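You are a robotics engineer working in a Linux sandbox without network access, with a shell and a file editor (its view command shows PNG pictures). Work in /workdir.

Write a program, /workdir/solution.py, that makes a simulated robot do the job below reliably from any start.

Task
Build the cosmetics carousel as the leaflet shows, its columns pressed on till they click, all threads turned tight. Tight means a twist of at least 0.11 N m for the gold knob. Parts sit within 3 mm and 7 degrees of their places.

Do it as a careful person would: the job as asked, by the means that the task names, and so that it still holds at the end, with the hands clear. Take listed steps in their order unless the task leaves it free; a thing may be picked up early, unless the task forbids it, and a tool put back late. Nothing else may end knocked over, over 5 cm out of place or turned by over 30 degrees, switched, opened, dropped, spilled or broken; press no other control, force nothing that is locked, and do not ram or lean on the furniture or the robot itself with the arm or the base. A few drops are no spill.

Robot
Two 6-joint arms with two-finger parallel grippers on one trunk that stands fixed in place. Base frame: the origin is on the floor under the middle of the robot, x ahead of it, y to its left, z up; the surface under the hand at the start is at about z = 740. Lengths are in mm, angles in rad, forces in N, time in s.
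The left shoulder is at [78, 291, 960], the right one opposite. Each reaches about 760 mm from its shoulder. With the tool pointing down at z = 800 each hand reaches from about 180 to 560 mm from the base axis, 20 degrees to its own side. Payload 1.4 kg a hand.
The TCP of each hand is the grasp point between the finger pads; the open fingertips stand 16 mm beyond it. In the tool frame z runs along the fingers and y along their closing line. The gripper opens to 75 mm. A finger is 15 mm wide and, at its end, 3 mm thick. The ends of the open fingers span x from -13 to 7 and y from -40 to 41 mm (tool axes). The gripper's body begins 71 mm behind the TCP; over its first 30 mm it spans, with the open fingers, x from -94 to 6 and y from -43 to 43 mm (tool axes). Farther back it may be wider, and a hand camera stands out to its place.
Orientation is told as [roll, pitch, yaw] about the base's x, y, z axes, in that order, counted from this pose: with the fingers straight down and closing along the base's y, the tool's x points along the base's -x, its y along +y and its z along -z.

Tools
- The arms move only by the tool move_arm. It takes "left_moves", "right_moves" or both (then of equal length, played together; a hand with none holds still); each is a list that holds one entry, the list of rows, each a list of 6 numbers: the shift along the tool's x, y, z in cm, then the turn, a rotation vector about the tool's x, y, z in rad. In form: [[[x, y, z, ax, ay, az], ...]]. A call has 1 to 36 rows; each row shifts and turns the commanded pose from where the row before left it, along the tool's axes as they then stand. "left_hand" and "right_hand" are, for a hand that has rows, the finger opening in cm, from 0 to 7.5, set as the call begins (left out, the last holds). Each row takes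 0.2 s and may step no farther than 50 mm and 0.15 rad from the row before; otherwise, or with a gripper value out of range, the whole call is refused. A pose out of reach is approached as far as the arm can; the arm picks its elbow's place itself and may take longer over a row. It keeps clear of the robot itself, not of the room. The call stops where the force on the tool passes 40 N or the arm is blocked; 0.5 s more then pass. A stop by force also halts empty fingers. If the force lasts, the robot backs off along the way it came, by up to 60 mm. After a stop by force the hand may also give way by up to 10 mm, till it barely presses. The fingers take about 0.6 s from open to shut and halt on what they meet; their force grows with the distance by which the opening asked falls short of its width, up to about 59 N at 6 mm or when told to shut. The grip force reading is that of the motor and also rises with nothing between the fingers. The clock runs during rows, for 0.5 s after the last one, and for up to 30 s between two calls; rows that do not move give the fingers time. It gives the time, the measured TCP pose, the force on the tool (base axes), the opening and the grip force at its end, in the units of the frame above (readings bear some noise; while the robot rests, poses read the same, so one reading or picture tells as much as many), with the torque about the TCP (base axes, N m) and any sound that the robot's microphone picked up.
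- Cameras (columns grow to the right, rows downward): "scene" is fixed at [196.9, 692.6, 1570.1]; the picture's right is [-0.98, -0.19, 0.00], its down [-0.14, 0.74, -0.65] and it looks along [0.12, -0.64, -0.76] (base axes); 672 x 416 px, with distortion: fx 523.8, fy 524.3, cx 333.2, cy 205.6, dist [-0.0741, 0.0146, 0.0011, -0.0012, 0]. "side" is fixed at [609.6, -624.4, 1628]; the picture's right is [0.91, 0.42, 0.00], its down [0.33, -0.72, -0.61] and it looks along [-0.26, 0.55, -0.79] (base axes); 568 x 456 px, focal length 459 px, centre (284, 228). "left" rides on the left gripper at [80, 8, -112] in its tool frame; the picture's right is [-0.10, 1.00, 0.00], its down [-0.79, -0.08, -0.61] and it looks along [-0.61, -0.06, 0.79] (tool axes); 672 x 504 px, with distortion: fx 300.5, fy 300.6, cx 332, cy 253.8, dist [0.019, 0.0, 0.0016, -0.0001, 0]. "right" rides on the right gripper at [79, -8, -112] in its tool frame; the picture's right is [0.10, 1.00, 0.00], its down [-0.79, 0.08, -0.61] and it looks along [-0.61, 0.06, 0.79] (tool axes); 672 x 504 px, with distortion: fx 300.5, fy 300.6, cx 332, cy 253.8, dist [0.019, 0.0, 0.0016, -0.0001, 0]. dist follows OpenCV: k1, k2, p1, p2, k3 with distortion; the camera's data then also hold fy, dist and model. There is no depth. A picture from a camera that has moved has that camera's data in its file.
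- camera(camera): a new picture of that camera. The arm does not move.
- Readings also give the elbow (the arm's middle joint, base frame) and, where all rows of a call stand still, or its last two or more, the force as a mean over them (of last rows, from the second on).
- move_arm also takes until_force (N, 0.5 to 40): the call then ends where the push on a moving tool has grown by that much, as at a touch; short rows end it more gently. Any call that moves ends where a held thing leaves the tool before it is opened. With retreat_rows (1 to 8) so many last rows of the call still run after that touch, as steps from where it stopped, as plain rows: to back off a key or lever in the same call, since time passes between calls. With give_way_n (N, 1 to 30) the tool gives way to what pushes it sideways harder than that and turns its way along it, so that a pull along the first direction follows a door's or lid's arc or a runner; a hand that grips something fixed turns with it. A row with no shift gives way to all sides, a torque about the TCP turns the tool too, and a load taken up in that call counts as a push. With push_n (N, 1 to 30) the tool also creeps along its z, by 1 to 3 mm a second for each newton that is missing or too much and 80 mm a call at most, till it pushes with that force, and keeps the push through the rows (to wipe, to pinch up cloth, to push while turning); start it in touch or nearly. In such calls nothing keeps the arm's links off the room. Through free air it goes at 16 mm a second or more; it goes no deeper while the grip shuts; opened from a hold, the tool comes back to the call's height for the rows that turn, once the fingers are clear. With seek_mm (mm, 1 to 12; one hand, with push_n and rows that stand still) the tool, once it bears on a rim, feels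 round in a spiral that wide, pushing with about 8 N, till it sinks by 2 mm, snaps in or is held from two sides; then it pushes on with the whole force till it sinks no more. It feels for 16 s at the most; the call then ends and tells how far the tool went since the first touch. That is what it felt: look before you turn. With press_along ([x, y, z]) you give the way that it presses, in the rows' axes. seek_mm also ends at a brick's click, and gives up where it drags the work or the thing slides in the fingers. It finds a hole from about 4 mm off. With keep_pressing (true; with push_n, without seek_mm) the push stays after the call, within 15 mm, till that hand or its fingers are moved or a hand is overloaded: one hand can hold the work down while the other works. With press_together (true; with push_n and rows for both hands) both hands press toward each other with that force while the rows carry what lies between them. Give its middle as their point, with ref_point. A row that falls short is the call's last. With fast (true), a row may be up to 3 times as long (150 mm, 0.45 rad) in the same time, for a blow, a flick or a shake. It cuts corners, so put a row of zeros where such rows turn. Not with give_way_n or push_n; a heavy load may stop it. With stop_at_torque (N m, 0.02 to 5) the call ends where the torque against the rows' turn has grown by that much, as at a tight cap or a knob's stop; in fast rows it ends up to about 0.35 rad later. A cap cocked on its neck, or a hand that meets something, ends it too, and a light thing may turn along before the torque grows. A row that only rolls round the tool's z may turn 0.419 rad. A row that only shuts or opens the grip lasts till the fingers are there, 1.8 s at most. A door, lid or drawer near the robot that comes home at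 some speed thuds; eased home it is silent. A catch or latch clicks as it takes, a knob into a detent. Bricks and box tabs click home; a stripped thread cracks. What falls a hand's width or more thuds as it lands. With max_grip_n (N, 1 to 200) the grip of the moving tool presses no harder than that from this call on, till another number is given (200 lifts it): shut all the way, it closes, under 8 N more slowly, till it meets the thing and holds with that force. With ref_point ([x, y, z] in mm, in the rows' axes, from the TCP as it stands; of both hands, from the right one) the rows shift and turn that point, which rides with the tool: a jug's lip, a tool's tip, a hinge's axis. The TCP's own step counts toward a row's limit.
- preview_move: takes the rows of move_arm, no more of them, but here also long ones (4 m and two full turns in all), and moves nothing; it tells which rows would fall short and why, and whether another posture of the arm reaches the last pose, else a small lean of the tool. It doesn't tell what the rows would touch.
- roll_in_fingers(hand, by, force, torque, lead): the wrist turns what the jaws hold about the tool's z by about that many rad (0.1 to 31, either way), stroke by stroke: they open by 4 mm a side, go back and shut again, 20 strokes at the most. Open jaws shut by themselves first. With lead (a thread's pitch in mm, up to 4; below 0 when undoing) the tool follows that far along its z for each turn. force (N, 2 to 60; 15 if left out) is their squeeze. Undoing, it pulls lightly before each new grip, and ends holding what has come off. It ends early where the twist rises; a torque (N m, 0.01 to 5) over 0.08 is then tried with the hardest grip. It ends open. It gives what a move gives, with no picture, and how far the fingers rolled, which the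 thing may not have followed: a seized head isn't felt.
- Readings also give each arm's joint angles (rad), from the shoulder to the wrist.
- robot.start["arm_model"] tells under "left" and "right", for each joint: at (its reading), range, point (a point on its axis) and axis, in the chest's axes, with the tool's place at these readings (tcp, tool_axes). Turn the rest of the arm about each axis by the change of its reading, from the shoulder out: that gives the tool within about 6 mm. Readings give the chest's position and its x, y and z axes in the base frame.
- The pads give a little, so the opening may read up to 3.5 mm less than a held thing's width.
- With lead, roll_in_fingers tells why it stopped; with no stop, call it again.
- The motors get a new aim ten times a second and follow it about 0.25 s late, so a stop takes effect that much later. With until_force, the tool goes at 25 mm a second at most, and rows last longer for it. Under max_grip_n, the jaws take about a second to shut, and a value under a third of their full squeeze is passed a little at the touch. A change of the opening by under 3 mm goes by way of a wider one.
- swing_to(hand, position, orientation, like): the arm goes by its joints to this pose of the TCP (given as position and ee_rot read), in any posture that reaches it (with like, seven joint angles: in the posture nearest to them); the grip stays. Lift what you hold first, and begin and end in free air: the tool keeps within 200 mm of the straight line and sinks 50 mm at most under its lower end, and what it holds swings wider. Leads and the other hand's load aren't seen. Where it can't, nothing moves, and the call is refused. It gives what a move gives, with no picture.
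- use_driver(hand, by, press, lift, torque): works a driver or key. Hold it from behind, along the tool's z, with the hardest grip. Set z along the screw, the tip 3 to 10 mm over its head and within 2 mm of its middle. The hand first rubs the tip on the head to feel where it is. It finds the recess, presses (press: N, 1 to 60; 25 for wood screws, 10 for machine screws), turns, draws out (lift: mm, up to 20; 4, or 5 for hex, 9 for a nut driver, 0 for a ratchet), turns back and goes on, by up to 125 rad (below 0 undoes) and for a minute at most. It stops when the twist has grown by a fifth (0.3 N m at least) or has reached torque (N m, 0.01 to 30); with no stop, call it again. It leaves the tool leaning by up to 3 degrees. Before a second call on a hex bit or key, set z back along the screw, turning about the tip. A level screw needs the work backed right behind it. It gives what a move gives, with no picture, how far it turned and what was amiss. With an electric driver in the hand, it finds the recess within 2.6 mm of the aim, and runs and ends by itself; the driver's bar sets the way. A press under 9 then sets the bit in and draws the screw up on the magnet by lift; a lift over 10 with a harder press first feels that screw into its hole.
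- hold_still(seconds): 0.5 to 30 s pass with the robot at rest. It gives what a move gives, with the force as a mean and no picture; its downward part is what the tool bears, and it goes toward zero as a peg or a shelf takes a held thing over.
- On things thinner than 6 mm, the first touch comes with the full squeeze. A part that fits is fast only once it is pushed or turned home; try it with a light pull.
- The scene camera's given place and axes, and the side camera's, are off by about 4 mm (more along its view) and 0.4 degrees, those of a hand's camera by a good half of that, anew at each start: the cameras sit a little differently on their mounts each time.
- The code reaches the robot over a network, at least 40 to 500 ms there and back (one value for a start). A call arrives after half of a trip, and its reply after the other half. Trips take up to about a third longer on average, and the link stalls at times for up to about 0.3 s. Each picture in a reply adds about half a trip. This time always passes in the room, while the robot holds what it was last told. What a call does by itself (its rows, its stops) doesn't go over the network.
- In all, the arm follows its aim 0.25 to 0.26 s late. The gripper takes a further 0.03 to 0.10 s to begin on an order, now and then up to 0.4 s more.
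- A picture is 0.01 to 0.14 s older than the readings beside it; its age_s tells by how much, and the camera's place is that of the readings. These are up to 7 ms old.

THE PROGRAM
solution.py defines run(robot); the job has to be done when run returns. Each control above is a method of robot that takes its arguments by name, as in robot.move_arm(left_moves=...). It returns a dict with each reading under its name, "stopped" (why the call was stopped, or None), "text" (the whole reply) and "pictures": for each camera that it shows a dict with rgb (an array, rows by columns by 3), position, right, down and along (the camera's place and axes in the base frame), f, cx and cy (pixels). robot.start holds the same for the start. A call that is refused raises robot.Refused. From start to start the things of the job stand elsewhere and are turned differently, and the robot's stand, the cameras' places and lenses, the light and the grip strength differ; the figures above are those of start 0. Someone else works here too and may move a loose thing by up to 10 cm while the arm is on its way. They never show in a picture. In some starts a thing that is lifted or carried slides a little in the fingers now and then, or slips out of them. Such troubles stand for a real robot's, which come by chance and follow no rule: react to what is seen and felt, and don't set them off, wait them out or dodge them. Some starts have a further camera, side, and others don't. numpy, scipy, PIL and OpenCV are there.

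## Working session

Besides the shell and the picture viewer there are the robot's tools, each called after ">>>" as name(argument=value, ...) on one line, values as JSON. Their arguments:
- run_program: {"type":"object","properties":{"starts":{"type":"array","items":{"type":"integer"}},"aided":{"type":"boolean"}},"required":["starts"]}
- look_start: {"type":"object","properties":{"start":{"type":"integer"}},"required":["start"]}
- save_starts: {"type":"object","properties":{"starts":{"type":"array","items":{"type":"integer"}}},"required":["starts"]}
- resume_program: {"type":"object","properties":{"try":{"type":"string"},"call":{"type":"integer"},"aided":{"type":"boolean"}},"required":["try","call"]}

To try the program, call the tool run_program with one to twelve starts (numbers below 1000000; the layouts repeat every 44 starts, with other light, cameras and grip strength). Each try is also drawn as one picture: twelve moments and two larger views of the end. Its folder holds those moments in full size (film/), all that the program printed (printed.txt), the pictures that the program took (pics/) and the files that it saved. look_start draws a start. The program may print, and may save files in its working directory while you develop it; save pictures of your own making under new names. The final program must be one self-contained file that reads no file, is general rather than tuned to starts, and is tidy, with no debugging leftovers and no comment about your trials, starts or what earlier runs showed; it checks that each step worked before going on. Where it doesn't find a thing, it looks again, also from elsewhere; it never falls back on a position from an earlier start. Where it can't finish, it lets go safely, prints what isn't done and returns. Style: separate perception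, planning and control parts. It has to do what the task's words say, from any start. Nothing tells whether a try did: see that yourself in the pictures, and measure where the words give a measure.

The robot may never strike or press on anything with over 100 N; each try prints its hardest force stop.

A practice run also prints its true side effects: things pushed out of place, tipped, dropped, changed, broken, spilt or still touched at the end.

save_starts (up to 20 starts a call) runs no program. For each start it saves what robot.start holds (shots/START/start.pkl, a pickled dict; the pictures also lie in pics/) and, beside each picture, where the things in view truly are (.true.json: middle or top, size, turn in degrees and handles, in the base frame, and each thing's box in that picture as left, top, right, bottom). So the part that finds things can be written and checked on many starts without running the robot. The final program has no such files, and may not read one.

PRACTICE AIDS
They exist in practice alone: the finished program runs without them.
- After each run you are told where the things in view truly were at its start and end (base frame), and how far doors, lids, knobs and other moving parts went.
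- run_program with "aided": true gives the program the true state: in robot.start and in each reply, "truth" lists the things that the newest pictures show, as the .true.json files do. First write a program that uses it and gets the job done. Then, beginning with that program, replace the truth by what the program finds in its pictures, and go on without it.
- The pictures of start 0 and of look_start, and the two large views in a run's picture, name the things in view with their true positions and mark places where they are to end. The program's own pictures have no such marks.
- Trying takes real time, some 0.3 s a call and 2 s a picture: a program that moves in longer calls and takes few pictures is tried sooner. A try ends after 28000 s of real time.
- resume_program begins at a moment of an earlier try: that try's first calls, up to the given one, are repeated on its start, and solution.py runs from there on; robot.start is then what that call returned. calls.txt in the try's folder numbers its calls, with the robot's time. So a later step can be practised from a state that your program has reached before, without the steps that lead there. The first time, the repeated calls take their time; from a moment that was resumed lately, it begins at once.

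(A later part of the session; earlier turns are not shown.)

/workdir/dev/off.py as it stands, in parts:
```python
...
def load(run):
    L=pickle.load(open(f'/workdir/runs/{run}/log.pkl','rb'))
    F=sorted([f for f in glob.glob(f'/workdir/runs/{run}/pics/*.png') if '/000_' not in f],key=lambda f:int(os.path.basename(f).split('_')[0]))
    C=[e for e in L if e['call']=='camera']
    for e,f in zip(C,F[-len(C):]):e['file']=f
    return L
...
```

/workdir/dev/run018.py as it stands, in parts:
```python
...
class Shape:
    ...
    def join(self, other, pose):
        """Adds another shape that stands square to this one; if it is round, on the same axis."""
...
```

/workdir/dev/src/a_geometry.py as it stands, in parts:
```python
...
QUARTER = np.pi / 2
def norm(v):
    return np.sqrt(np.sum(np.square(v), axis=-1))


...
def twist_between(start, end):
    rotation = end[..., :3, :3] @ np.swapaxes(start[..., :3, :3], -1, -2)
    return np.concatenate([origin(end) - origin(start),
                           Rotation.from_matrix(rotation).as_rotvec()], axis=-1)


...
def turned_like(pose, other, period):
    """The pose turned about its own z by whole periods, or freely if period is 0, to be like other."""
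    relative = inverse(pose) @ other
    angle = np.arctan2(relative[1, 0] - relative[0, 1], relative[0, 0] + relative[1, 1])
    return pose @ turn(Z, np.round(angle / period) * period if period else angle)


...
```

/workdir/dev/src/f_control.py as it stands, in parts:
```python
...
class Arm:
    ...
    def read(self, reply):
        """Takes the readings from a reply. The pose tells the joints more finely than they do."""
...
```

```bash
cd /workdir; sed -n 1,420p dev/src/d_perception.py
```

```text
# ======================================================================================
# Perception
# ======================================================================================

# Colours as log(red / green) and log(blue / green) with their spreads, and the range of the
# brightness as a log ratio to the mat's.
COLOURS = {
    "green": (-0.19, -0.12, 0.08, 0.07, -1.5, 1.0),
    "pink": (0.44, 0.02, 0.2, 0.12, -1.2, 2.0),
    "bamboo": (0.2, -0.45, 0.14, 0.19, -1.0, 2.0),
    "gold": (0.14, -0.72, 0.22, 0.36, -1.5, 2.5),
    "white": (0.03, -0.065, 0.08, 0.05, 0.15, 2.5),
    "grey": (-0.01, 0.005, 0.07, 0.06, -0.35, 0.4),
    "black": (-0.01, -0.02, 0.08, 0.07, -3.0, -0.1),
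}
WARM = ("pink", "bamboo", "pink bamboo", "gold")
FAINT = ("grey", "black", "gold")  # colours whose outlines are hard to place
FINGER_HULLS = (
    [(6, -1, 12.5), (6, 2, 11), (-7, -1, 12), (-7, 2, 11), (6.4, -1, -16), (6.4, 6.5, -16), (-30, 0, -16)],
    [(6.4, -1, -16), (6.4, 6.5, -16), (-30, 0, -16), (6.6, 22, -54), (7, 0, -66), (7, 24, -66), (-70, 0, -66)])
HAND_ROW = 362  # the gripper's body fills the hand camera's picture from this row down
SLIDE = np.array([2, 0.5, 2, 0.015, 0.05, 0.015])  # how a thing tends to move between the fingers
CELL = 3.0
FLOOR = np.stack(np.meshgrid(np.arange(120, 840, CELL), np.arange(-690, 570, CELL), 0.0, indexing="ij"), -1)[:, :, 0]


def camera_pose(picture):
    pose = shift(picture["position"])
    axes = np.transpose([picture["right"], picture["down"], picture["along"]])
    pose[:3, :3] = Rotation.from_matrix(axes).as_matrix()
    return pose


def sample(image, pixels, interpolation=cv2.INTER_LINEAR):
    """The image's values at an array of pixels; zero outside it."""
    flat = pixels.reshape(-1, pixels.shape[-2], 2).astype(np.float32)
    return cv2.remap(image, flat, None, interpolation).reshape(pixels.shape[:-1] + image.shape[2:])


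class View:
    """A hand camera's picture, the posture in which it was taken, and the balls round the other arm."""

    def __init__(self, picture, arm, linkage, other_arm):
        self.side, self.q, self.slack = arm.side, arm.q, arm.slack
        self.focal = np.array([picture["f"], picture.get("fy", picture["f"])])
        self.centre = np.array([picture["cx"], picture["cy"]])
        self.distortion = picture.get("dist", np.zeros(5))
        self.rgb = cv2.GaussianBlur(picture["rgb"].astype(np.float32), (0, 0), 0.7)
        self.locate(linkage)
        mask = np.ones(self.rgb.shape[:2], np.float32)
        mask[HAND_ROW:] = 0
        tool = linkage.tool(self.q, self.slack)
        for side, hull in itertools.product((1, -1), FINGER_HULLS):
            self.cover(mask, placed(tool, (np.array(hull) + [0, arm.gap / 2, 0]) * [1, side, 1]))
        self.beside_fingers = cv2.erode(mask, np.ones((9, 9)), borderValue=0)
        self.balls = other_arm[0], other_arm[1] + 2
        self.beside_robot = self.blot(self.beside_fingers.copy(), *self.balls)
        self.balance_colours()

    def locate(self, linkage):
        self.pose = linkage.camera(self.q, self.slack)
        self.eye = origin(self.pose)

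    def balance_colours(self):
        """Takes the grey gripper as the measure of the colour cast, the mat as that of the light."""
        grey = self.rgb[HAND_ROW + 30:HAND_ROW + 110, 230:440].mean(axis=(0, 1))
        red, green, blue = cv2.split(cv2.log(cv2.GaussianBlur(self.rgb, (0, 0), 0.7) * (grey.mean() / grey) + 3))
        self.tints = np.dstack([red - green, blue - green, (red + green + blue) / 3])
        mat = (red - green < -0.12) & (blue - green < -0.05)
        self.tints[..., 2] -= np.median(self.tints[mat, 2]) if mat.sum() > 2000 else np.log(60)

    def colour(self, names, pixels):
        """How much each of the pixels looks like any of the named colours, from 0 to 1."""
        redness, blueness, brightness = np.moveaxis(sample(self.tints, pixels), -1, 0)
        misses = [((redness - red) / red_spread) ** 2 + ((blueness - blue) / blue_spread) ** 2
                  + ((brightness - np.clip(brightness, dark, light)) / 0.15) ** 2
                  for red, blue, red_spread, blue_spread, dark, light in map(COLOURS.get, names.split())]
        return 1 / (1 + (np.min(misses, axis=0) / 1.6) ** 3)

    def project(self, points):
        local = (points - self.eye) @ self.pose[:3, :3]
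        depth = np.maximum(local[..., 2], 1.0)
        x, y = np.clip(local[..., 0] / depth, -4, 4), np.clip(local[..., 1] / depth, -4, 4)
        k1, k2, p1, p2 = self.distortion[:4]
        r = x * x + y * y
        swell = 1 + k1 * r + k2 * r * r
        return np.stack([x * swell + 2 * p1 * x * y + p2 * (r + 2 * x * x),
                         y * swell + 2 * p2 * x * y + p1 * (r + 2 * y * y)], axis=-1) * self.focal + self.centre

    def cover(self, mask, points):
        cv2.fillConvexPoly(mask, cv2.convexHull(np.round(self.project(points)).astype(np.int32)), 0)

    def blot(self, mask, centres, radii):
        depths = (centres - self.eye) @ self.pose[:3, 2]
        for pixel, radius, depth in zip(self.project(centres), radii, depths):
            if depth > 2 * radius:
                cv2.circle(mask, np.round(pixel).astype(int), int(self.focal[0] * radius / depth), 0, -1)
        return mask

    def shows(self, points, bodies):
        """Which points lie in the picture with neither the robot nor any of the bodies before them."""
        shown = sample(self.beside_fingers, self.project(points)) > 0.99
        shown &= ~behind(*self.balls, self.eye[None], points)[0]
        middle = points.mean(axis=0)
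        ray, spread = self.eye - middle, norm(points - middle).max()
        for shape, pose in bodies:
            away = placed(pose, [shape.centre])[0] - middle
            aside = norm(away - np.clip(away @ ray / (ray @ ray), 0, 1) * ray)
            if shown.any() and aside < shape.size + spread:
                local = placed(inverse(pose), np.r_[[self.eye], points[shown]])
                shown[shown] = ~shape.hides(local[0], local[1:])
        return shown

    def tinted(self, shape, pose, bodies):
        """Whether the picture has a body's colour where it should show that body."""
        points = placed(pose, shape.inside)
        shown = self.shows(points, bodies)
        return self.colour(shape.colour, self.project(points)) @ shown >= 0.2 * shown.sum()

    def visible_edges(self, shape, pose, bodies):
        """The edge samples that this view shows, and their share of all that face it."""
        edges = shape.edges
        eye = placed(inverse(pose), [self.eye])[0]
        toward = unit(eye - edges[:, :3])
        first, second = np.sum(toward * edges[:, 6:9], axis=1), np.sum(toward * edges[:, 9:12], axis=1)
        crease = (np.minimum(first, second) > 0) & (np.sum(edges[:, 6:9] * edges[:, 9:12], axis=1) < 0.5)
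        end_on = np.abs(np.sum(toward * edges[:, 3:6], axis=1)) > 0.97
        sliver = (np.maximum(first, second) < 0.12) & (np.minimum(first, second) < -0.7)
        edges = edges[((first * second < 0) | crease) & ~end_on & ~sliver]
        edges = edges[~shape.hides(eye, edges[:, :3])]
        shown = edges[self.shows(placed(pose, edges[:, :3]), bodies)] if len(edges) else edges
        return shown, shown[:, 12].sum() / (edges[:, 12].sum() + 1e-9)

    def edge_profiles(self, edges, pose, offsets, colour):
        """How strong an edge the picture shows at each offset across each sample, and by how many
        pixels a twist of the body moves the sample across itself."""
        points, rotation = placed(pose, edges[:, :3]), pose[:3, :3]
        pixels = self.project(points)
        slopes = (self.project(points + 0.01 * np.eye(3)[:, None]) - pixels) / 0.01
        along = unit(np.einsum("ni,inp->np", edges[:, 3:6] @ rotation.T, slopes))
        across = along[:, ::-1] * [1, -1]
        gain = np.einsum("np,inp->ni", across, slopes)
        outward = np.where(np.sum(gain * (edges[:, 9:12] @ rotation.T), axis=1) < 0, -1, 1)[:, None]
        across, gain = across * outward, gain * outward
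        stations = np.r_[offsets[0] - 0.5, offsets, offsets[-1] + 0.5]
        line = pixels[:, None] + stations[:, None] * across[:, None]
        values = sum(sample(self.rgb, line + step * along[:, None], cv2.INTER_CUBIC) for step in (-1, 0, 1))
        values = np.maximum(values / 3, 0)
        red, green, blue = np.moveaxis(values[:, 2:] - values[:, :-2], -1, 0)
        light = (red + green + blue) / 3
        strength = np.sqrt(light ** 2 + 1.5 * (red - green) ** 2 + 0.7 * (blue - green) ** 2)
        strength *= np.where(edges[:, 13:] * light > 0, 0.2, 1)
        strength /= cv2.blur(values.mean(axis=2), (21, 1))[:, 1:-1] + 20
        if colour == "gold":
            yellow = np.log((values[..., 0] + values[..., 1]) / 2 + 12) - np.log(values[..., 2] + 12)
            strength = np.where(edges[:, 13:], strength, 0.5 * np.abs(yellow[:, 2:] - yellow[:, :-2]) + 0.1 * strength)
        return strength * sample(self.beside_fingers, line[:, 1:-1]), np.c_[gain, np.cross(points - origin(pose), gain)]


class Fit:
    """Fits a shape's edges to one or more views, from a guess of its pose and that guess's covariance.

    Afterwards, pose is the best pose, support the share of the visible edges that were found there,
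    and shown the share of the edges that are visible. The pictures alone say that rows times the
    twist from the guess equals values, with noise of size one.
    """

    def __init__(self, shape, guess, covariance, views, bodies):
        self.shape, self.guess, self.views, self.bodies = shape, guess, views, bodies
        self.covariance = covariance + np.diag(np.repeat([1e-4, 1e-8], 3))
        self.twist, self.pose, self.support, self.spread = np.zeros(6), guess, 0.0, 0.0
        if self.choose_edges():
            self.search()
            if self.choose_edges():
                for reach in (3.0, 2.0, 1.5):
                    self.refine(reach)

    def choose_edges(self):
        seen = [(view, *view.visible_edges(self.shape, self.pose, self.bodies)) for view in self.views]
        seen = [sight for sight in seen if len(sight[1]) >= 10]
        self.seen = [(view, edges) for view, edges, _ in seen]
        self.shown = max((share for _, _, share in seen), default=0.0)
        self.weights = np.concatenate([edges[:, 12] for _, edges in self.seen] or [[]])
        return bool(self.seen)

    def profiles(self, reach):
        offsets = np.arange(-reach, reach + 0.1, 0.5)
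        strengths, gains = zip(*(view.edge_profiles(edges, self.pose, offsets, self.shape.colour)
                                 for view, edges in self.seen))
        return offsets, np.vstack(strengths), np.vstack(gains)

    def search(self):
        """Tries random twists, ever nearer to the best so far, against blurred edge profiles."""
        root = np.linalg.cholesky(self.covariance)
        spread = self.spread = np.percentile(norm(self.profiles(0.5)[2] @ root), 85)
        if spread < 0.9:
            return
        offsets, strength, gain = self.profiles(min(45, np.ceil(3 * spread + 2)))
        strength = np.tanh(strength / 0.07).astype(np.float32)
        strength[:, [0, -1]] = 0
        random, best, scale = np.random.default_rng(0), np.zeros((1, 6)), 1.1
        while scale * spread > 0.5:
            blurred = cv2.GaussianBlur(strength, (0, 1), max(0.5, 0.5 * scale * spread))
            tries = np.r_[best, best[random.integers(len(best), size=500)] + scale * random.normal(size=(500, 6))]
            columns = np.clip(np.rint(2 * (tries @ (gain @ root).T - offsets[0])), 0, len(offsets) - 1).astype(int)
            score = blurred[np.arange(len(gain)), columns] @ self.weights / self.weights.sum()
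            best, scale = tries[np.argsort(0.002 * norm(tries) ** 2 - score)[:12]], 0.6 * scale
        self.twist = root @ best[0]
        self.pose = twisted(self.guess, self.twist)

    def refine(self, reach):
        """Moves the pose to the edges that lie within reach pixels, giving outliers little say."""
        offsets, strength, gain = self.profiles(reach + 0.5)
        inner = strength[:, 1:-1]
        peaks = inner * (inner >= strength[:, :-2]) * (inner > strength[:, 2:])
        best = np.argmax(peaks * np.exp(-0.85 * (offsets[1:-1] / reach) ** 2), axis=1)
        before, peak, after = (strength[np.arange(len(best)), best + i] for i in range(3))
        found = np.clip((peak - 0.012) / 0.03, 0, 1) * (peaks.max(axis=1) > 0)
        between = np.clip(0.25 * (before - after) / np.minimum(before - 2 * peak + after, -1e-9), -0.5, 0.5)
        target = offsets[best + 1] + between + gain @ self.twist
        noise = np.hypot(0.22, 0.1 * norm(gain[:, :3]))
        prior = np.linalg.inv(self.covariance)
        for _ in range(5):
            miss = target - gain @ self.twist
            say = np.sqrt(self.weights * found / (1 + (3 * miss / reach) ** 2)) / noise
            rows, values = gain * say[:, None], target * say
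            self.twist = np.linalg.solve(rows.T @ rows + prior, rows.T @ values)
        basis, self.rows = np.linalg.qr(rows)
        self.values = basis.T @ values
        self.pose = twisted(self.guess, self.twist)
        self.support = np.average(np.sqrt(found) / (1 + (miss / (2.6 * noise)) ** 4), weights=self.weights)


def colour_share(views, colour, points, masks):
    """How much each point has the colour in the views that show it; 0 if none does."""
    total, count = 0.0, 0.3
    for view, mask in zip(views, masks):
        pixels = view.project(points)
        shown = sample(mask, pixels)
        total, count = total + shown * view.colour(colour, pixels), count + shown
    return total / count


def find_mat(views):
    """The mat as a body, or None."""
    green = colour_share(views, "green", FLOOR + MAT_TOP * UP, [view.beside_robot for view in views])
    mask = cv2.morphologyEx((green > 0.45).astype(np.uint8), cv2.MORPH_OPEN, np.ones((4, 4)))
    if mask.sum() < 1000:
        return None
    patches = cv2.connectedComponents(cv2.dilate(mask, np.ones((9, 9))))[1] * mask
    points = FLOOR[patches == np.bincount(patches[patches > 0]).argmax()]
    yaw = wrapped(np.radians(cv2.minAreaRect(points[:, :2].astype(np.float32))[2]), QUARTER)
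    points = placed(turn(Z, -yaw), points)
    low, high = points.min(axis=0), points.max(axis=0)
    return Shape().box(*(high - low)[:2] / 2 + 1, 0, MAT_TOP).done(), turn(Z, yaw) @ shift((low + high) / 2)


def blobs(kind, views, masks, mat):
    """The places on and round the mat that look most like a blob of the kind's size and colour."""
    height, inner, outer = kind.blob
    share = colour_share(views, kind.shape.colour, FLOOR + (MAT_TOP + height) * UP, masks)
    off_mat = mat[0].distance(placed(inverse(mat[1]), FLOOR + TABLE_TOP * UP))
    steps = np.arange(-int(outer / CELL) - 3, int(outer / CELL) + 4) * CELL
    radius = np.hypot(*np.meshgrid(steps, steps))
    disc, ring = radius <= inner, (radius >= outer) & (radius < outer + 3 * CELL)
    score = cv2.filter2D(share, -1, disc / disc.sum() - 0.7 * ring / ring.sum())
    score *= np.interp(off_mat, [10, 60, 150, 200], [1, 0.35, 0.3, 0])
    least = max(0.07, 0.45 * score.max())
    for _ in range(4):
        cell = np.unravel_index(score.argmax(), score.shape)
        if score[cell] < least:
            return
        yield FLOOR[cell]
        score[norm(FLOOR - FLOOR[cell]) < max(25, 0.6 * inner)] = 0


def hub_turned(kind, pose, views, bodies):
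    """The pose of a round part, turned so that its square hub lies on the strongest edges."""
    hub = Shape(kind.shape.colour).join(kind.shape, np.eye(4))
    hub.edges = hub.edges[norm(hub.edges[:, :2]) < 18]

    def strength(turned):
        total, weight = 0.0, 1e-9
        for view in views:
            edges = view.visible_edges(hub, turned, bodies)[0]
            if len(edges):
                profiles = view.edge_profiles(edges, turned, np.array([-0.5, 0, 0.5]), hub.colour)[0]
                total += np.tanh(profiles.max(axis=1) / 0.07) @ edges[:, 12]
                weight += edges[:, 12].sum()
        return total / weight

    return max(pose @ turn(Z, np.radians(np.arange(-45, 45, 45 if kind is PLATE else 3))), key=strength)


def stem_turned(pose, views):
    """The knob's pose, turned about its head toward the dark hole in its stem if the views show one."""
    head = KNOB.hold[0] * UP
    poses = shift(placed(pose, [head])[0]) @ resting(range(0, 360, 4), range(90, 181, 4)) @ shift(-head)
    points = placed(poses, np.r_[[0.5 * UP], 5.4 * turn(Z, np.arange(8) * np.pi / 4)[:, :3, 0]])
    darkness, count = 0.0, 1.0
    for view in views:
        facing = np.sum(unit(origin(poses) - view.eye) * poses[:, :3, 2], axis=1) > 0.5
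        brightness = sample(view.tints[..., 2], view.project(points))
        darkness += facing * np.clip(brightness[:, 1:].min(axis=1) - brightness[:, 0], -0.3, 0.6)
        count += facing
    darkness /= count
    return poses[darkness.argmax()] if darkness.max() > 0.2 else pose


def detect(kind, views, bodies, mat):
    """Searches the views for a part of this kind that is none of the known bodies; gives its Fit."""
    shape = kind.shape
    masks = [view.beside_robot.copy() for view in views]
    alike = WARM if shape.colour in WARM else (shape.colour,)
    for (view, mask), (other, pose) in itertools.product(zip(views, masks), bodies):
        for hull in other.hulls(-2) if other.colour in alike else ():
            view.cover(mask, placed(pose, hull))
    best, best_score = None, 0.0
    for spot in blobs(kind, views, masks, mat):
        probe = spot + (MAT_TOP + kind.blob[0]) * UP + kind.blob[1] * turn(Z, np.arange(6))[:, :3, 0]
        showing = [view for view in views if view.shows(probe, bodies).mean() > 0.6]
        showing = sorted(showing, key=lambda view: norm(view.eye - probe[0]))[:5]
        if not showing:
            continue
        shown_masks = [masks[views.index(view)] for view in showing]
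        steps = np.linspace(-1, 1, 9) * min(24, 0.6 * shape.size)
        places = spot + np.transpose(grid(steps, steps, [TABLE_TOP, MAT_TOP] if shape.size < 50 else [MAT_TOP]))
        guesses = shift(places) @ grounded(shape, kind.rests)[:, None]
        inside = shape.inside[np.random.default_rng(0).permutation(len(shape.inside))[:40]]
        share = colour_share(showing, shape.colour, placed(guesses, inside), shown_masks).mean(axis=-1)
        share -= 0.0005 * norm(places[:, :2] - spot[:2])
        likeliest = np.argsort(-share.max(axis=1))[:8 if shape.size > 50 else 14]
        for rest in {0, *likeliest}:
            if share[rest].max() < max(0.25, 0.75 * share.max()):
                continue
            guess = guesses[rest, share[rest].argmax()]
            tip = min(0.13, 4.5 / shape.size)
            spread = lever(placed(guess, [shape.centre])[0], origin(guess)) * [4, 4, 4, tip, tip, 0.13]
            fit = Fit(shape, guess, spread @ spread.T, showing, bodies)
            fit = Fit(shape, fit.pose, spread @ spread.T / 4, showing, bodies)
            points = placed(fit.pose, shape.inside)
            coloured = colour_share(showing, shape.colour, points, shown_masks).mean()
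            free = all(other.distance(placed(inverse(pose), points)).min() > -3 for other, pose in bodies)
            free &= len(views) == 1 or TABLE_TOP - 8 < lowest(shape, fit.pose) < MAT_TOP + 20
            score = fit.support + 0.5 * coloured
            if free and fit.support > 0.5 and fit.shown > 0.6 and coloured > 0.3 and score > best_score:
                best, best_score = fit, score
        if best and best.support > 0.65:
            break
    return best


@dataclass(eq=False)
class Thing:
    """A part in the room. Its pose is in the base frame, or in the tool's axes while it is held."""
    kind: Kind
    state: slice  # its place in the scene's covariance
    pose: np.ndarray = None
    holder: str = None
    base: "Thing" = None  # what it sits on
    seat: np.ndarray = None  # where it belongs on that
    seen: bool = False  # whether the newest picture showed it
    misses: int = 0  # how many pictures in a row should have shown it and did not

    @property
    def shape(self):
        return self.kind.shape

    @property
    def lost(self):
        return self.pose is None or self.misses >= 2

    @property
    def confirmed(self):
        """Whether the newest picture showed the thing, or at least what it sits on."""
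        return self.seen or bool(self.base) and self.base.seen and not self.lost

    @property
    def seated(self):
        place = self.base.pose @ self.seat
        miss = twist_between(place, turned_like(self.pose, place, self.kind.period if self.base.kind.period else 0))
        return norm(miss[:3]) < 3 and norm(miss[3:]) < np.radians(7)


class Belief:
    """The arms' errors and all things' poses, with one Kalman filter over all of it."""

    def __init__(self, arms, pictures):
        self.arms, self.things = arms, []
        self.linkages, self.states, self.postures = {}, {}, {}
        count = len(ERROR_MEAN)
        for i, (side, arm) in enumerate(arms.items()):
            mount = inverse(arm.nominal.tool(arm.q)) @ camera_pose(pictures[side])
            self.linkages[side] = Linkage(side, mount, ERROR_MEAN)
            self.states[side], self.postures[side] = slice(i * count, (i + 1) * count), arm.q
        self.covariance = np.diag(np.tile(ERROR_SPREAD, 2) ** 2)

    def add(self, kind, base=None, seat=None):
        size = len(self.covariance)
        self.covariance = np.pad(self.covariance, (0, 6))
        self.things.append(Thing(kind, slice(size, size + 6), base=base, seat=seat))
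        return self.things[-1]

    def drift(self, side, q):
        """What was learnt of an arm's drift fades as the arm moves to another posture."""
        moved = np.maximum(np.abs(q - self.postures[side]) - 0.001, 0)
        if moved.any():
            keep = np.exp(-moved / 0.15 - norm(moved) / 0.8)
            drift = np.arange(len(self.covariance))[self.states[side]][DRIFT]
            self.covariance[drift] *= keep[:, None]
            self.covariance[:, drift] *= keep
            self.covariance[drift, drift] += (1 - keep ** 2) * ERROR_SPREAD[DRIFT] ** 2
            change = np.zeros(len(ERROR_MEAN))
            change[DRIFT] = (keep - 1) * self.linkages[side].errors[DRIFT]
            self.linkages[side], self.postures[side] = self.linkages[side].corrected(change), q

    def tool(self, side):
        """Where the tool truly is."""
        arm = self.arms[side]
        self.drift(side, arm.q)
```

```bash
cd /workdir; sed -n 420,700p dev/src/d_perception.py; tail -n 22 runs/021_start17640/trace.txt
```

```text
        self.drift(side, arm.q)
        return self.linkages[side].tool(arm.q, arm.slack)

    def pose(self, thing):
        return self.tool(thing.holder) @ thing.pose if thing.holder else thing.pose

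    def held(self, side):
        return next((thing for thing in self.things if thing.holder == side), None)

    def stack(self, thing):
        """The thing and all that sits on it."""
        return [thing] + [upper for rider in self.things if rider.base is thing for upper in self.stack(rider)]

    def bodies(self, but=()):
        known = [thing for thing in self.things if thing.pose is not None and thing not in but]
        return [(thing.shape, self.pose(thing)) for thing in known] + [(PLATFORM, np.eye(4))]

    def put(self, thing, pose, spread):
        """Forgets a thing's past and takes a new pose for it and its stack. That pose is as uncertain
        as spread says, and as the thing that it sits on."""
        thing.pose, thing.misses = pose, 0
        follow = lever(origin(thing.base.pose), origin(pose)) if thing.base else np.zeros((6, 6))
        source = (thing.base or thing).state
        self.covariance[thing.state] = follow @ self.covariance[source]
        self.covariance[:, thing.state] = self.covariance[:, source] @ follow.T
        self.loosen([thing], spread)
        for rider in self.things:
            if rider.base is thing:
                self.put(rider, pose @ rider.seat, [0.6, 0.5, 0.3, 0.03, 0.01, 0.01])

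    def loosen(self, things, spread):
        """Allows that the things have moved as one body, by a twist of this spread about the first
        one's origin, or about the fingertips that hold it."""
        centre = PAD if things[0].holder else origin(things[0].pose)
        motion = np.zeros((len(self.covariance), 6))
        for thing in things:
            motion[thing.state] = lever(centre, origin(thing.pose)) * spread
        self.covariance += motion @ motion.T

    def spin(self, things, angle):
        """Takes in that the things have turned about the first one's axis."""
        centre = origin(things[0].pose)
        for thing in things:
            thing.pose = spun(thing.pose, centre, angle)
        self.loosen(things, [1, 1, 0.1, 0.003, 0.003, 0.03])

    def surprise(self, rows, values):
        return values @ np.linalg.solve(rows @ self.covariance @ rows.T + np.eye(len(rows)), values)

    def learn(self, rows, values):
        """Takes in that rows times the belief's error equals values, with noise of size one."""
        cross = self.covariance @ rows.T
        gain = cross @ np.linalg.inv(rows @ cross + np.eye(len(rows)))
        change = gain @ values
        self.covariance -= gain @ cross.T
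        self.covariance = (self.covariance + self.covariance.T) / 2
        for side, state in self.states.items():
            self.linkages[side] = self.linkages[side].corrected(change[state])
        for thing in self.things:
            if thing.pose is not None:
                thing.pose = twisted(thing.pose, change[thing.state])

    def level(self, thing):
        """Takes in that a thing stands flat on the mat or the table, if the pictures agree. They tell the
        shiny knob's lean only roughly."""
        rows = np.zeros((3, len(self.covariance)))
        rows[:, thing.state][:, 2:5] = np.diag([1 / 0.2, 1 / 0.002, 1 / 0.002])
        tip = np.cross(thing.pose[:3, 2], UP)[:2] / 0.002
        options = [np.r_[(top - thing.pose[2, 3]) / 0.2, tip] for top in (MAT_TOP, TABLE_TOP)]
        values = min(options, key=norm) if thing.shape.size < 56 else options[0]
        if lean_of(thing.pose) < 0.25 and (thing.kind is KNOB or self.surprise(rows, values) < 16):
            self.learn(rows, values)

    def slopes(self, side, q, slack):
        """Map the belief's error to the twists of an arm's camera and of its tool."""
        self.drift(side, q)
        linkage = self.linkages[side]
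        variants = [linkage] + [linkage.corrected(step) for step in 1e-5 * np.eye(len(ERROR_MEAN))]
        tools = np.array([variant.tool(q, slack) for variant in variants])
        cameras = tools @ twisted(linkage.mount, [variant.errors[MOUNT] for variant in variants])
        slopes = np.zeros((2, 6, len(self.covariance)))
        slopes[:, :, self.states[side]] = [twist_between(p[0], p[1:]).T / 1e-5 for p in (cameras, tools)]
        return slopes


class Scene(Belief):
    """Keeps the belief up to date from the hand cameras' pictures."""

    def __init__(self, arms, pictures):
        super().__init__(arms, pictures)
        self.mat = self.camera_slopes = None
        self.tool_slopes = {}

    def view(self, side, picture):
        other = self.arms[OTHER[side]]
        balls = robot_balls(self.linkages[other.side], other.q, other.gap)
        return View(picture, self.arms[side], self.linkages[side], balls)

    def focus(self, view):
        """Prepares to measure in a view."""
        self.camera_slopes, self.tool_slopes[view.side] = self.slopes(view.side, view.q, view.slack)
        for side, arm in self.arms.items():
            if side != view.side and self.held(side):
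                self.tool_slopes[side] = self.slopes(side, arm.q, arm.slack)[1]
        view.locate(self.linkages[view.side])

    def apparent(self, view, thing):
        """Maps the belief's error to the twist by which the thing seems off in this view."""
        at = origin(self.pose(thing))
        rows = -lever(view.eye, at) @ self.camera_slopes
        rows[:, thing.state] = np.eye(6)
        if thing.holder:
            tool = self.tool(thing.holder)
            rows += lever(origin(tool), at) @ self.tool_slopes[thing.holder]
            rows[:, thing.state] = axes_of(tool)
        return rows

    def track(self, view, thing, guess=None, tolerance=1):
        """Measures a thing near where it is believed or guessed to be. Gives the Fit, and learns
        from it if it is good and agrees with the belief."""
        apparent, believed = self.apparent(view, thing), self.pose(thing)
        doubt = np.diag(np.repeat([0.4, 0.004], 3) ** 2)
        if guess is None:
            guess, doubt = believed, doubt + 2 * apparent @ self.covariance @ apparent.T
        bodies = self.bodies(but=[thing])
        fit = Fit(thing.shape, guess, doubt, [view], bodies)
        tolerance *= 2 if thing.shape.colour in FAINT else 1
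        thing.seen = False
        least_support, least_shown = (0.5, 0.2) if fit.spread < 5 else (0.62, 0.3)
        if fit.support > least_support and fit.shown > least_shown and view.tinted(thing.shape, fit.pose, bodies):
            rows, values = fit.rows @ apparent, fit.values + fit.rows @ twist_between(believed, guess)
            thing.seen = self.surprise(rows / tolerance, values / tolerance) < 30
            if thing.seen:
                self.learn(rows / tolerance, values / tolerance)
                view.locate(self.linkages[view.side])
        return fit

    def follow_spin(self, view):
        """Finds out whether the carousel has spun on its foot, which its round edges don't tell."""
        tray = next(thing for thing in self.things if thing.kind is LARGE_TRAY)
        if not tray.base:
            return False
        carousel, shape = self.stack(tray), Shape(tray.shape.colour)
        for part in carousel:
            shape.join(part.shape, inverse(tray.pose) @ part.pose)
        tangent = unit(np.cross(UP, shape.edges[:, :3]))
        shape.edges = shape.edges[(np.abs(np.sum(tangent * shape.edges[:, 3:6], axis=1)) < 0.99)
                                  & (np.sum(shape.edges[:, 6:9] * shape.edges[:, 9:12], axis=1) < 0.5)]
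        doubt, bodies = np.diag([1, 1, 1, 0.005, 0.005, 0.06]) ** 2, self.bodies(but=carousel)
        unspun = Fit(shape, tray.pose, doubt, [view], bodies)
        if unspun.shown < 0.3 or unspun.support > 0.55:
            return False
        fits = [Fit(shape, pose, doubt, [view], bodies) for pose in tray.pose @ turn(Z, np.radians(range(-40, 41, 10)))]
        best = max(fits, key=lambda fit: fit.support * min(1, fit.shown / unspun.shown)
                   - 0.15 * abs(yaw_of(inverse(tray.pose) @ fit.pose)))
        if best.support < max(0.55, unspun.support + 0.15):
            return False
        self.spin(carousel, yaw_of(inverse(tray.pose) @ best.pose))
        return True

    def follow_slide(self, view, thing):
        """Looks for a held thing in the poses into which it could have slid between the fingers."""
        tool, bodies = self.tool(thing.holder), self.bodies(but=[thing])
        sink, swing = grid([0, 6, 12], 0.15 * np.arange(-5, 6))
        slides = shift(PAD - np.outer(sink, unit(tool[2, :3] * [1, 0, 1]))) @ turn(Y, swing) @ shift(-PAD)
        spread = axes_of(tool) @ lever(PAD, origin(thing.pose)) * [3, 1, 3, 0.02, 0.08, 0.02]
        fits = [Fit(thing.shape, pose, spread @ spread.T, [view], bodies) for pose in tool @ slides @ thing.pose]
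        fits = [fit for fit in fits if fit.support > 0.65 and fit.shown > 0.3 and view.tinted(thing.shape, fit.pose, bodies)]
        if fits:
            self.put(thing, inverse(tool) @ max(fits, key=lambda fit: fit.support).pose, SLIDE)
            self.track(view, thing)

    def observe(self, view):
        """Measures all that a new view shows, allowing more leeway where a thing is not found at once."""
        self.focus(view)
        things = [thing for thing in self.things if thing.pose is not None]
        distance = {thing: norm(origin(self.pose(thing)) - view.eye) for thing in things}
        things.sort(key=lambda thing: distance[thing] / thing.shape.size)
        for thing in things:
            self.loosen([thing], np.repeat([0.06, 0.06 / thing.shape.size], 3))
        shown = {thing: self.track(view, thing).shown for thing in things}
        if self.follow_spin(view):
            shown = {thing: self.track(view, thing).shown for thing in things}
        for thing in things:
            plain = shown[thing] > (0.2 if thing.holder else 0.5) and distance[thing] < 250 + 3 * thing.shape.size
            for leeway in (0.6, 2, 5):
                if plain and not thing.seen:
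                    before = self.covariance.copy()
                    tipping = leeway if thing.holder or thing.base else 0.6
                    self.loosen(self.stack(thing), [leeway, leeway, tipping, 0.02 * tipping, 0.03 * tipping, 0.03 * leeway])
                    self.track(view, thing)
                    if not thing.seen:
                        self.covariance = before
            if plain and thing.holder and not thing.seen:
                self.follow_slide(view, thing)
            thing.misses = 0 if thing.seen else thing.misses + plain

    def find_fingers(self, side, picture):
        """Learns how the camera sits on the hand from where the picture shows the fingers."""
        view = self.view(side, picture)
        view.beside_fingers[:HAND_ROW] = 1
        self.focus(view)
        tool = self.tool(side)
        apparent = self.tool_slopes[side] - lever(view.eye, origin(tool)) @ self.camera_slopes
        fit = Fit(fingers_shape(self.arms[side].gap), tool, 2 * apparent @ self.covariance @ apparent.T, [view], [])
        if fit.support > 0.6 and self.surprise(fit.rows @ apparent, fit.values) < 30:
            self.learn(fit.rows @ apparent, fit.values)

    def calibrate(self, views):
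        """Finds the arms' larger errors from the large parts, each found anew in every view. What is
        kept serves only as a starting point: the belief is left as uncertain as before."""
        prior = self.covariance.copy()
        marks = [thing for thing in self.things if thing.kind in (FOOT, LARGE_TRAY, MEDIUM_TRAY, PLATE)]
        for view in views:
            view.locate(self.linkages[view.side])
        sightings = []
        for thing in marks:
            fits = [detect(thing.kind, [view], self.bodies(), self.mat) for view in views]
            fits = [fit for fit in fits if fit and fit.support > 0.66 and lean_of(fit.pose) < 0.25]
            for fit in fits:
                if np.mean([norm(origin(other.pose - fit.pose)) < 80 for other in fits]) > 0.5:
                    sightings.append((fit.support, thing, fit.views[0], inverse(fit.views[0].pose) @ fit.pose))
        for tolerance in (8, 2):
            unplaced = list(marks)
            for _, thing, view, relative in sorted(sightings, key=lambda sighting: -sighting[0]):
                self.focus(view)
                pose = view.pose @ relative
                if thing in unplaced:
                    unplaced.remove(thing)
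                    flat = shift([*pose[:2, 3], MAT_TOP]) @ turn(Z, yaw_of(pose))
                    self.put(thing, flat, [50, 50, 0.3 * tolerance, 0.01, 0.01, 0.3])
                period = thing.kind.period / (2 if thing.kind is PLATE else 1)
                self.track(view, thing, turned_like(pose, thing.pose, period), tolerance)
            self.covariance = prior.copy()
        for thing in marks:
            thing.pose, thing.seen = None, False

    def measure(self, things, views, tolerance):
        """Measures things in earlier views, which also tells where those were taken from."""
        for view in views:
            self.focus(view)
            for thing in things:
                self.track(view, thing, tolerance=tolerance)

    def search(self, things, views):
        """Looks for things, each with its stack, all over the views; measures and gives those that it finds."""
        found = []
        self.measure([thing for thing in self.things if not thing.lost and not thing.holder], views, 2)
        for thing in things:
            bodies = self.bodies(but=self.stack(thing) + [other for other in self.things if other.lost])
            fit = detect(self.stack_kind(thing), views, bodies, self.mat)
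            if fit:
                pose = stem_turned(fit.pose, fit.views) if thing.kind is KNOB else fit.pose
                if thing.kind in (PLATE, SMALL_TRAY):
                    pose = hub_turned(thing.kind, pose, fit.views, bodies)
                self.put(thing, pose, np.repeat([2, min(0.1, 2 / thing.shape.size)], 3))
                found.append(thing)
        self.measure(found, views, 1.5)
        for thing in found:
            self.level(thing)
        return found

    def stack_shape(self, thing):
        shape = Shape(thing.shape.colour).join(thing.shape, np.eye(4))
        for rider in self.things:
            if rider.base is thing:
                shape.join(self.stack_shape(rider), rider.seat)
        return shape.done()

    def stack_kind(self, thing):
        """How a thing looks with its stack. The large tray hides the foot."""
        kind = replace(thing.kind, shape=self.stack_shape(thing))
        for rider in self.things:
            if rider.base is thing and rider.kind is LARGE_TRAY:
                kind.shape.colour, kind.rests = rider.shape.colour, resting(AROUND)
                kind.blob = np.add(rider.kind.blob, [rider.seat[2, 3], 0, 0])
        return kind


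405 900s   grip (0, 26) 26.4
406 902s TOR 9
407 904s TOR 15
408 907s TOR 21
409 909s TOR 21
411 911s   grip (44,) 43.5
412 911s   look r 
412 911s KNOB 38.1  [ 0.22 -0.34  0.13]
413 912s   grip (61.5,) 61.4
415 915s   look r 
416 916s   grip (31.4,) 31.4
418 918s   look l 
421 929s TRANSFER gk19 [431. -57. 991.] r 27 tilt 31   
424 932s   look r 
425 935s   turns [ 5.4 -1.5  1.1  1.8]
428 939s   grip (0, 200) 26.3
429 941s   press 8 [0.6 0.3 6.7]
431 943s   grip (44.3,) 43.9
433 946s   look r 
438 958s   look l 
443 973s   look r 
443 973s TROUBLE not seen in place: brush plate
```

```bash
cd /workdir; cat > dev/pl.py <<'E'
exec(open('/workdir/dev/sh.py').read().split("if __name__")[0])
for run in sys.argv[1:]:
    L=load(run);print(run)
    S=[e for e in L if 'state' in e and e['state']['things'][19][2] is not None]
    for e in S[:3]+S[3:-7:6]+S[-7:] if len(sys.argv)==2 else S[-1:]:
        T=e['state']['things'];o=[]
        for i,(p,h,b,seat,seen,m) in enumerate(T):
            if b is not None and i in (1,2,3,14,16,17,18,19):
                place=T[b][0]@seat;per=0 if i in(1,19) else QUARTER
                w=twist_between(place,turned_like(p,place,per));o.append('%d:%.1f/%.1f/%.1f%s'%(i,norm(w[:3]),57*norm(w[3:5]),57*w[5],'!'*m+'?'*(not seen)))
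        print(' ',e['n'],e['side'][0],' '.join(o))
E
python dev/pl.py 021_start17640;  python dev/pl.py $(cd runs; ls -d 021_*)
```

```text
021_start17640
  254 r 1:0.3/0.1/-0.0? 2:2.3/0.5/1.1? 3:1.9/1.9/4.6 14:2.1/2.2/0.9 16:0.2/0.5/0.1? 17:1.4/2.1/1.0? 18:0.5/1.8/-0.4? 19:1.5/1.2/-0.0
  260 l 1:0.6/0.1/-0.0 2:2.3/0.5/0.6 3:1.9/0.6/0.1 14:2.7/2.1/0.3 16:0.2/0.6/-0.5? 17:1.5/2.1/1.2 18:0.4/1.1/0.0 19:0.7/2.1/0.0
  267 r 1:0.6/0.1/-0.0? 2:2.3/0.5/0.6? 3:1.9/0.6/0.0 14:2.7/2.1/0.3 16:0.2/0.5/-0.5? 17:1.5/2.2/1.2? 18:0.3/1.1/0.0? 19:0.1/0.1/-0.0
  280 r 1:0.7/0.1/-0.0? 2:2.4/0.5/0.6? 3:2.0/0.6/0.0 14:2.8/2.1/0.3 16:0.2/0.5/-0.5? 17:1.6/2.2/1.2? 18:0.4/1.1/0.0? 19:0.3/0.1/0.0
  322 r 1:0.6/0.1/-0.0? 2:2.5/0.5/0.6? 3:1.9/0.5/-0.0 14:2.7/2.1/0.3 16:0.3/0.5/-0.5? 17:1.6/2.2/1.2? 18:0.4/1.2/-0.1? 19:0.5/0.7/-0.0
  364 r 1:0.6/0.1/0.0? 2:2.4/0.5/0.6? 3:2.0/0.5/-0.1 14:2.6/2.1/0.4 16:0.3/0.5/-0.5? 17:1.6/2.2/1.2? 18:0.4/1.2/-0.2? 19:0.4/1.7/-0.0
  412 r 1:0.6/0.1/0.0? 2:2.4/0.6/0.6? 3:2.1/0.5/-1.1 14:2.6/2.0/0.5 16:0.3/0.5/-0.5? 17:1.6/2.2/1.2? 18:0.6/1.1/-1.2? 19:0.4/1.7/-0.0
  415 r 1:0.6/0.1/0.0? 2:2.5/0.6/0.6? 3:2.1/0.5/-1.1 14:2.6/2.0/0.5 16:0.3/0.5/-0.5? 17:1.6/2.2/1.2? 18:0.6/1.1/-1.2? 19:0.4/1.5/-0.0
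  418 l 1:0.5/0.1/0.0 2:2.4/0.4/0.2 3:4.4/0.7/0.2 14:2.4/2.1/0.8 16:0.3/0.6/-0.8? 17:1.3/2.2/2.1 18:1.8/1.7/-1.6 19:0.4/1.4/-0.0
  424 r 1:0.4/0.0/0.0? 2:2.4/0.4/0.2? 3:4.4/0.9/0.3 14:2.4/2.1/0.8 16:0.3/0.6/-0.8? 17:1.3/2.2/2.1? 18:1.9/1.7/-1.5? 19:0.4/1.3/-0.0
  433 r 1:0.5/0.0/-0.0? 2:2.4/0.4/0.2? 3:4.4/1.0/0.3 14:2.5/2.2/0.8 16:0.2/0.6/-0.8? 17:1.3/2.2/2.1? 18:1.9/1.6/-1.5? 19:0.3/1.1/-0.0
  438 l 1:0.6/0.1/0.0 2:2.3/0.2/0.1 3:4.3/1.0/0.3 14:2.2/2.3/0.9 16:0.5/0.2/-1.0 17:1.9/2.6/1.9 18:2.1/1.6/-1.5? 19:0.3/1.1/-0.0?
  443 r 1:0.6/0.0/0.0 2:2.3/0.2/-0.6 3:3.3/0.8/0.2 14:1.5/1.0/0.9 16:0.4/0.2/-0.3 17:1.2/0.8/2.2 18:1.1/0.7/-1.1 19:0.2/1.1/-0.0?
021_start17622
021_start17625
  643 r 1:1.1/0.2/0.0? 2:1.8/0.8/-0.1? 3:1.6/0.9/-0.4 14:1.2/0.6/0.4? 16:1.5/0.7/-0.3? 17:1.3/0.7/-0.8? 18:0.2/0.5/-0.2? 19:0.5/1.1/0.0
021_start17629
  503 r 1:0.9/0.0/-0.0 2:2.2/0.3/0.3 3:0.5/0.7/0.5 14:1.6/0.6/0.1 16:0.4/0.2/-0.5 17:1.3/1.2/-0.7 18:1.7/0.4/-0.5 19:0.9/2.9/-0.0?
021_start17630
  406 r 1:0.9/0.1/0.0 2:2.4/0.6/-0.4 3:1.9/0.7/-0.1 14:2.2/0.7/-0.3 16:0.6/0.6/-0.7 17:1.7/0.5/-0.0 18:2.4/0.2/0.8 19:0.6/1.4/-0.0?
021_start17631
  466 r 1:0.7/0.2/-0.0 2:2.3/0.3/0.6 3:1.1/0.7/0.7 14:1.3/0.5/-0.3 16:0.6/0.3/-0.2 17:1.7/0.5/0.0 18:1.0/0.2/-0.6 19:0.2/2.1/-0.0?
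021_start17635
  418 r 1:0.6/0.1/-0.0 2:2.6/0.3/-0.5 3:0.8/0.4/0.2 14:1.3/0.4/1.4? 16:0.8/0.2/0.3 17:1.8/0.6/-1.1 18:1.7/0.4/0.4 19:0.1/0.8/0.0?
021_start17636
  445 r 1:0.8/0.1/-0.0 2:2.2/0.3/-0.8 3:2.3/0.3/-0.8 14:2.6/1.1/-2.4 16:0.4/0.4/0.3 17:2.5/0.3/2.7 18:1.7/0.8/0.6 19:0.4/0.5/-0.0?
021_start17638
  598 r 1:0.8/0.2/-0.0!? 2:2.3/0.5/0.4!? 3:1.5/0.6/0.8 14:1.9/0.7/-1.7 16:0.9/0.6/0.8 17:1.5/0.6/0.9 18:1.2/0.3/0.0 19:0.7/4.9/0.0?
021_start17639
  576 r 1:0.8/0.1/-0.0 2:2.3/0.4/-0.0 3:1.0/0.4/0.3 14:1.1/0.2/0.8 16:0.6/0.4/0.2 17:1.8/0.9/-0.3? 18:1.9/0.0/-0.4 19:0.8/2.1/0.0?
021_start17640
  443 r 1:0.6/0.0/0.0 2:2.3/0.2/-0.6 3:3.3/0.8/0.2 14:1.5/1.0/0.9 16:0.4/0.2/-0.3 17:1.2/0.8/2.2 18:1.1/0.7/-1.1 19:0.2/1.1/-0.0?
021_start17641
  559 r 1:0.4/0.1/0.0 2:2.6/0.3/0.4 3:1.4/1.4/1.3 14:1.5/0.7/0.3 16:0.6/0.1/-1.1 17:1.5/0.4/-0.6 18:0.9/1.7/-1.8? 19:0.5/0.1/0.0?
021_start17642
  419 r 1:0.8/0.1/0.0 2:2.4/0.3/0.4 3:0.9/0.4/0.2 14:1.4/0.6/0.1 16:0.5/0.3/-0.2 17:1.4/0.4/-0.4 18:1.0/0.3/-0.5 19:0.6/1.5/-0.0?
```

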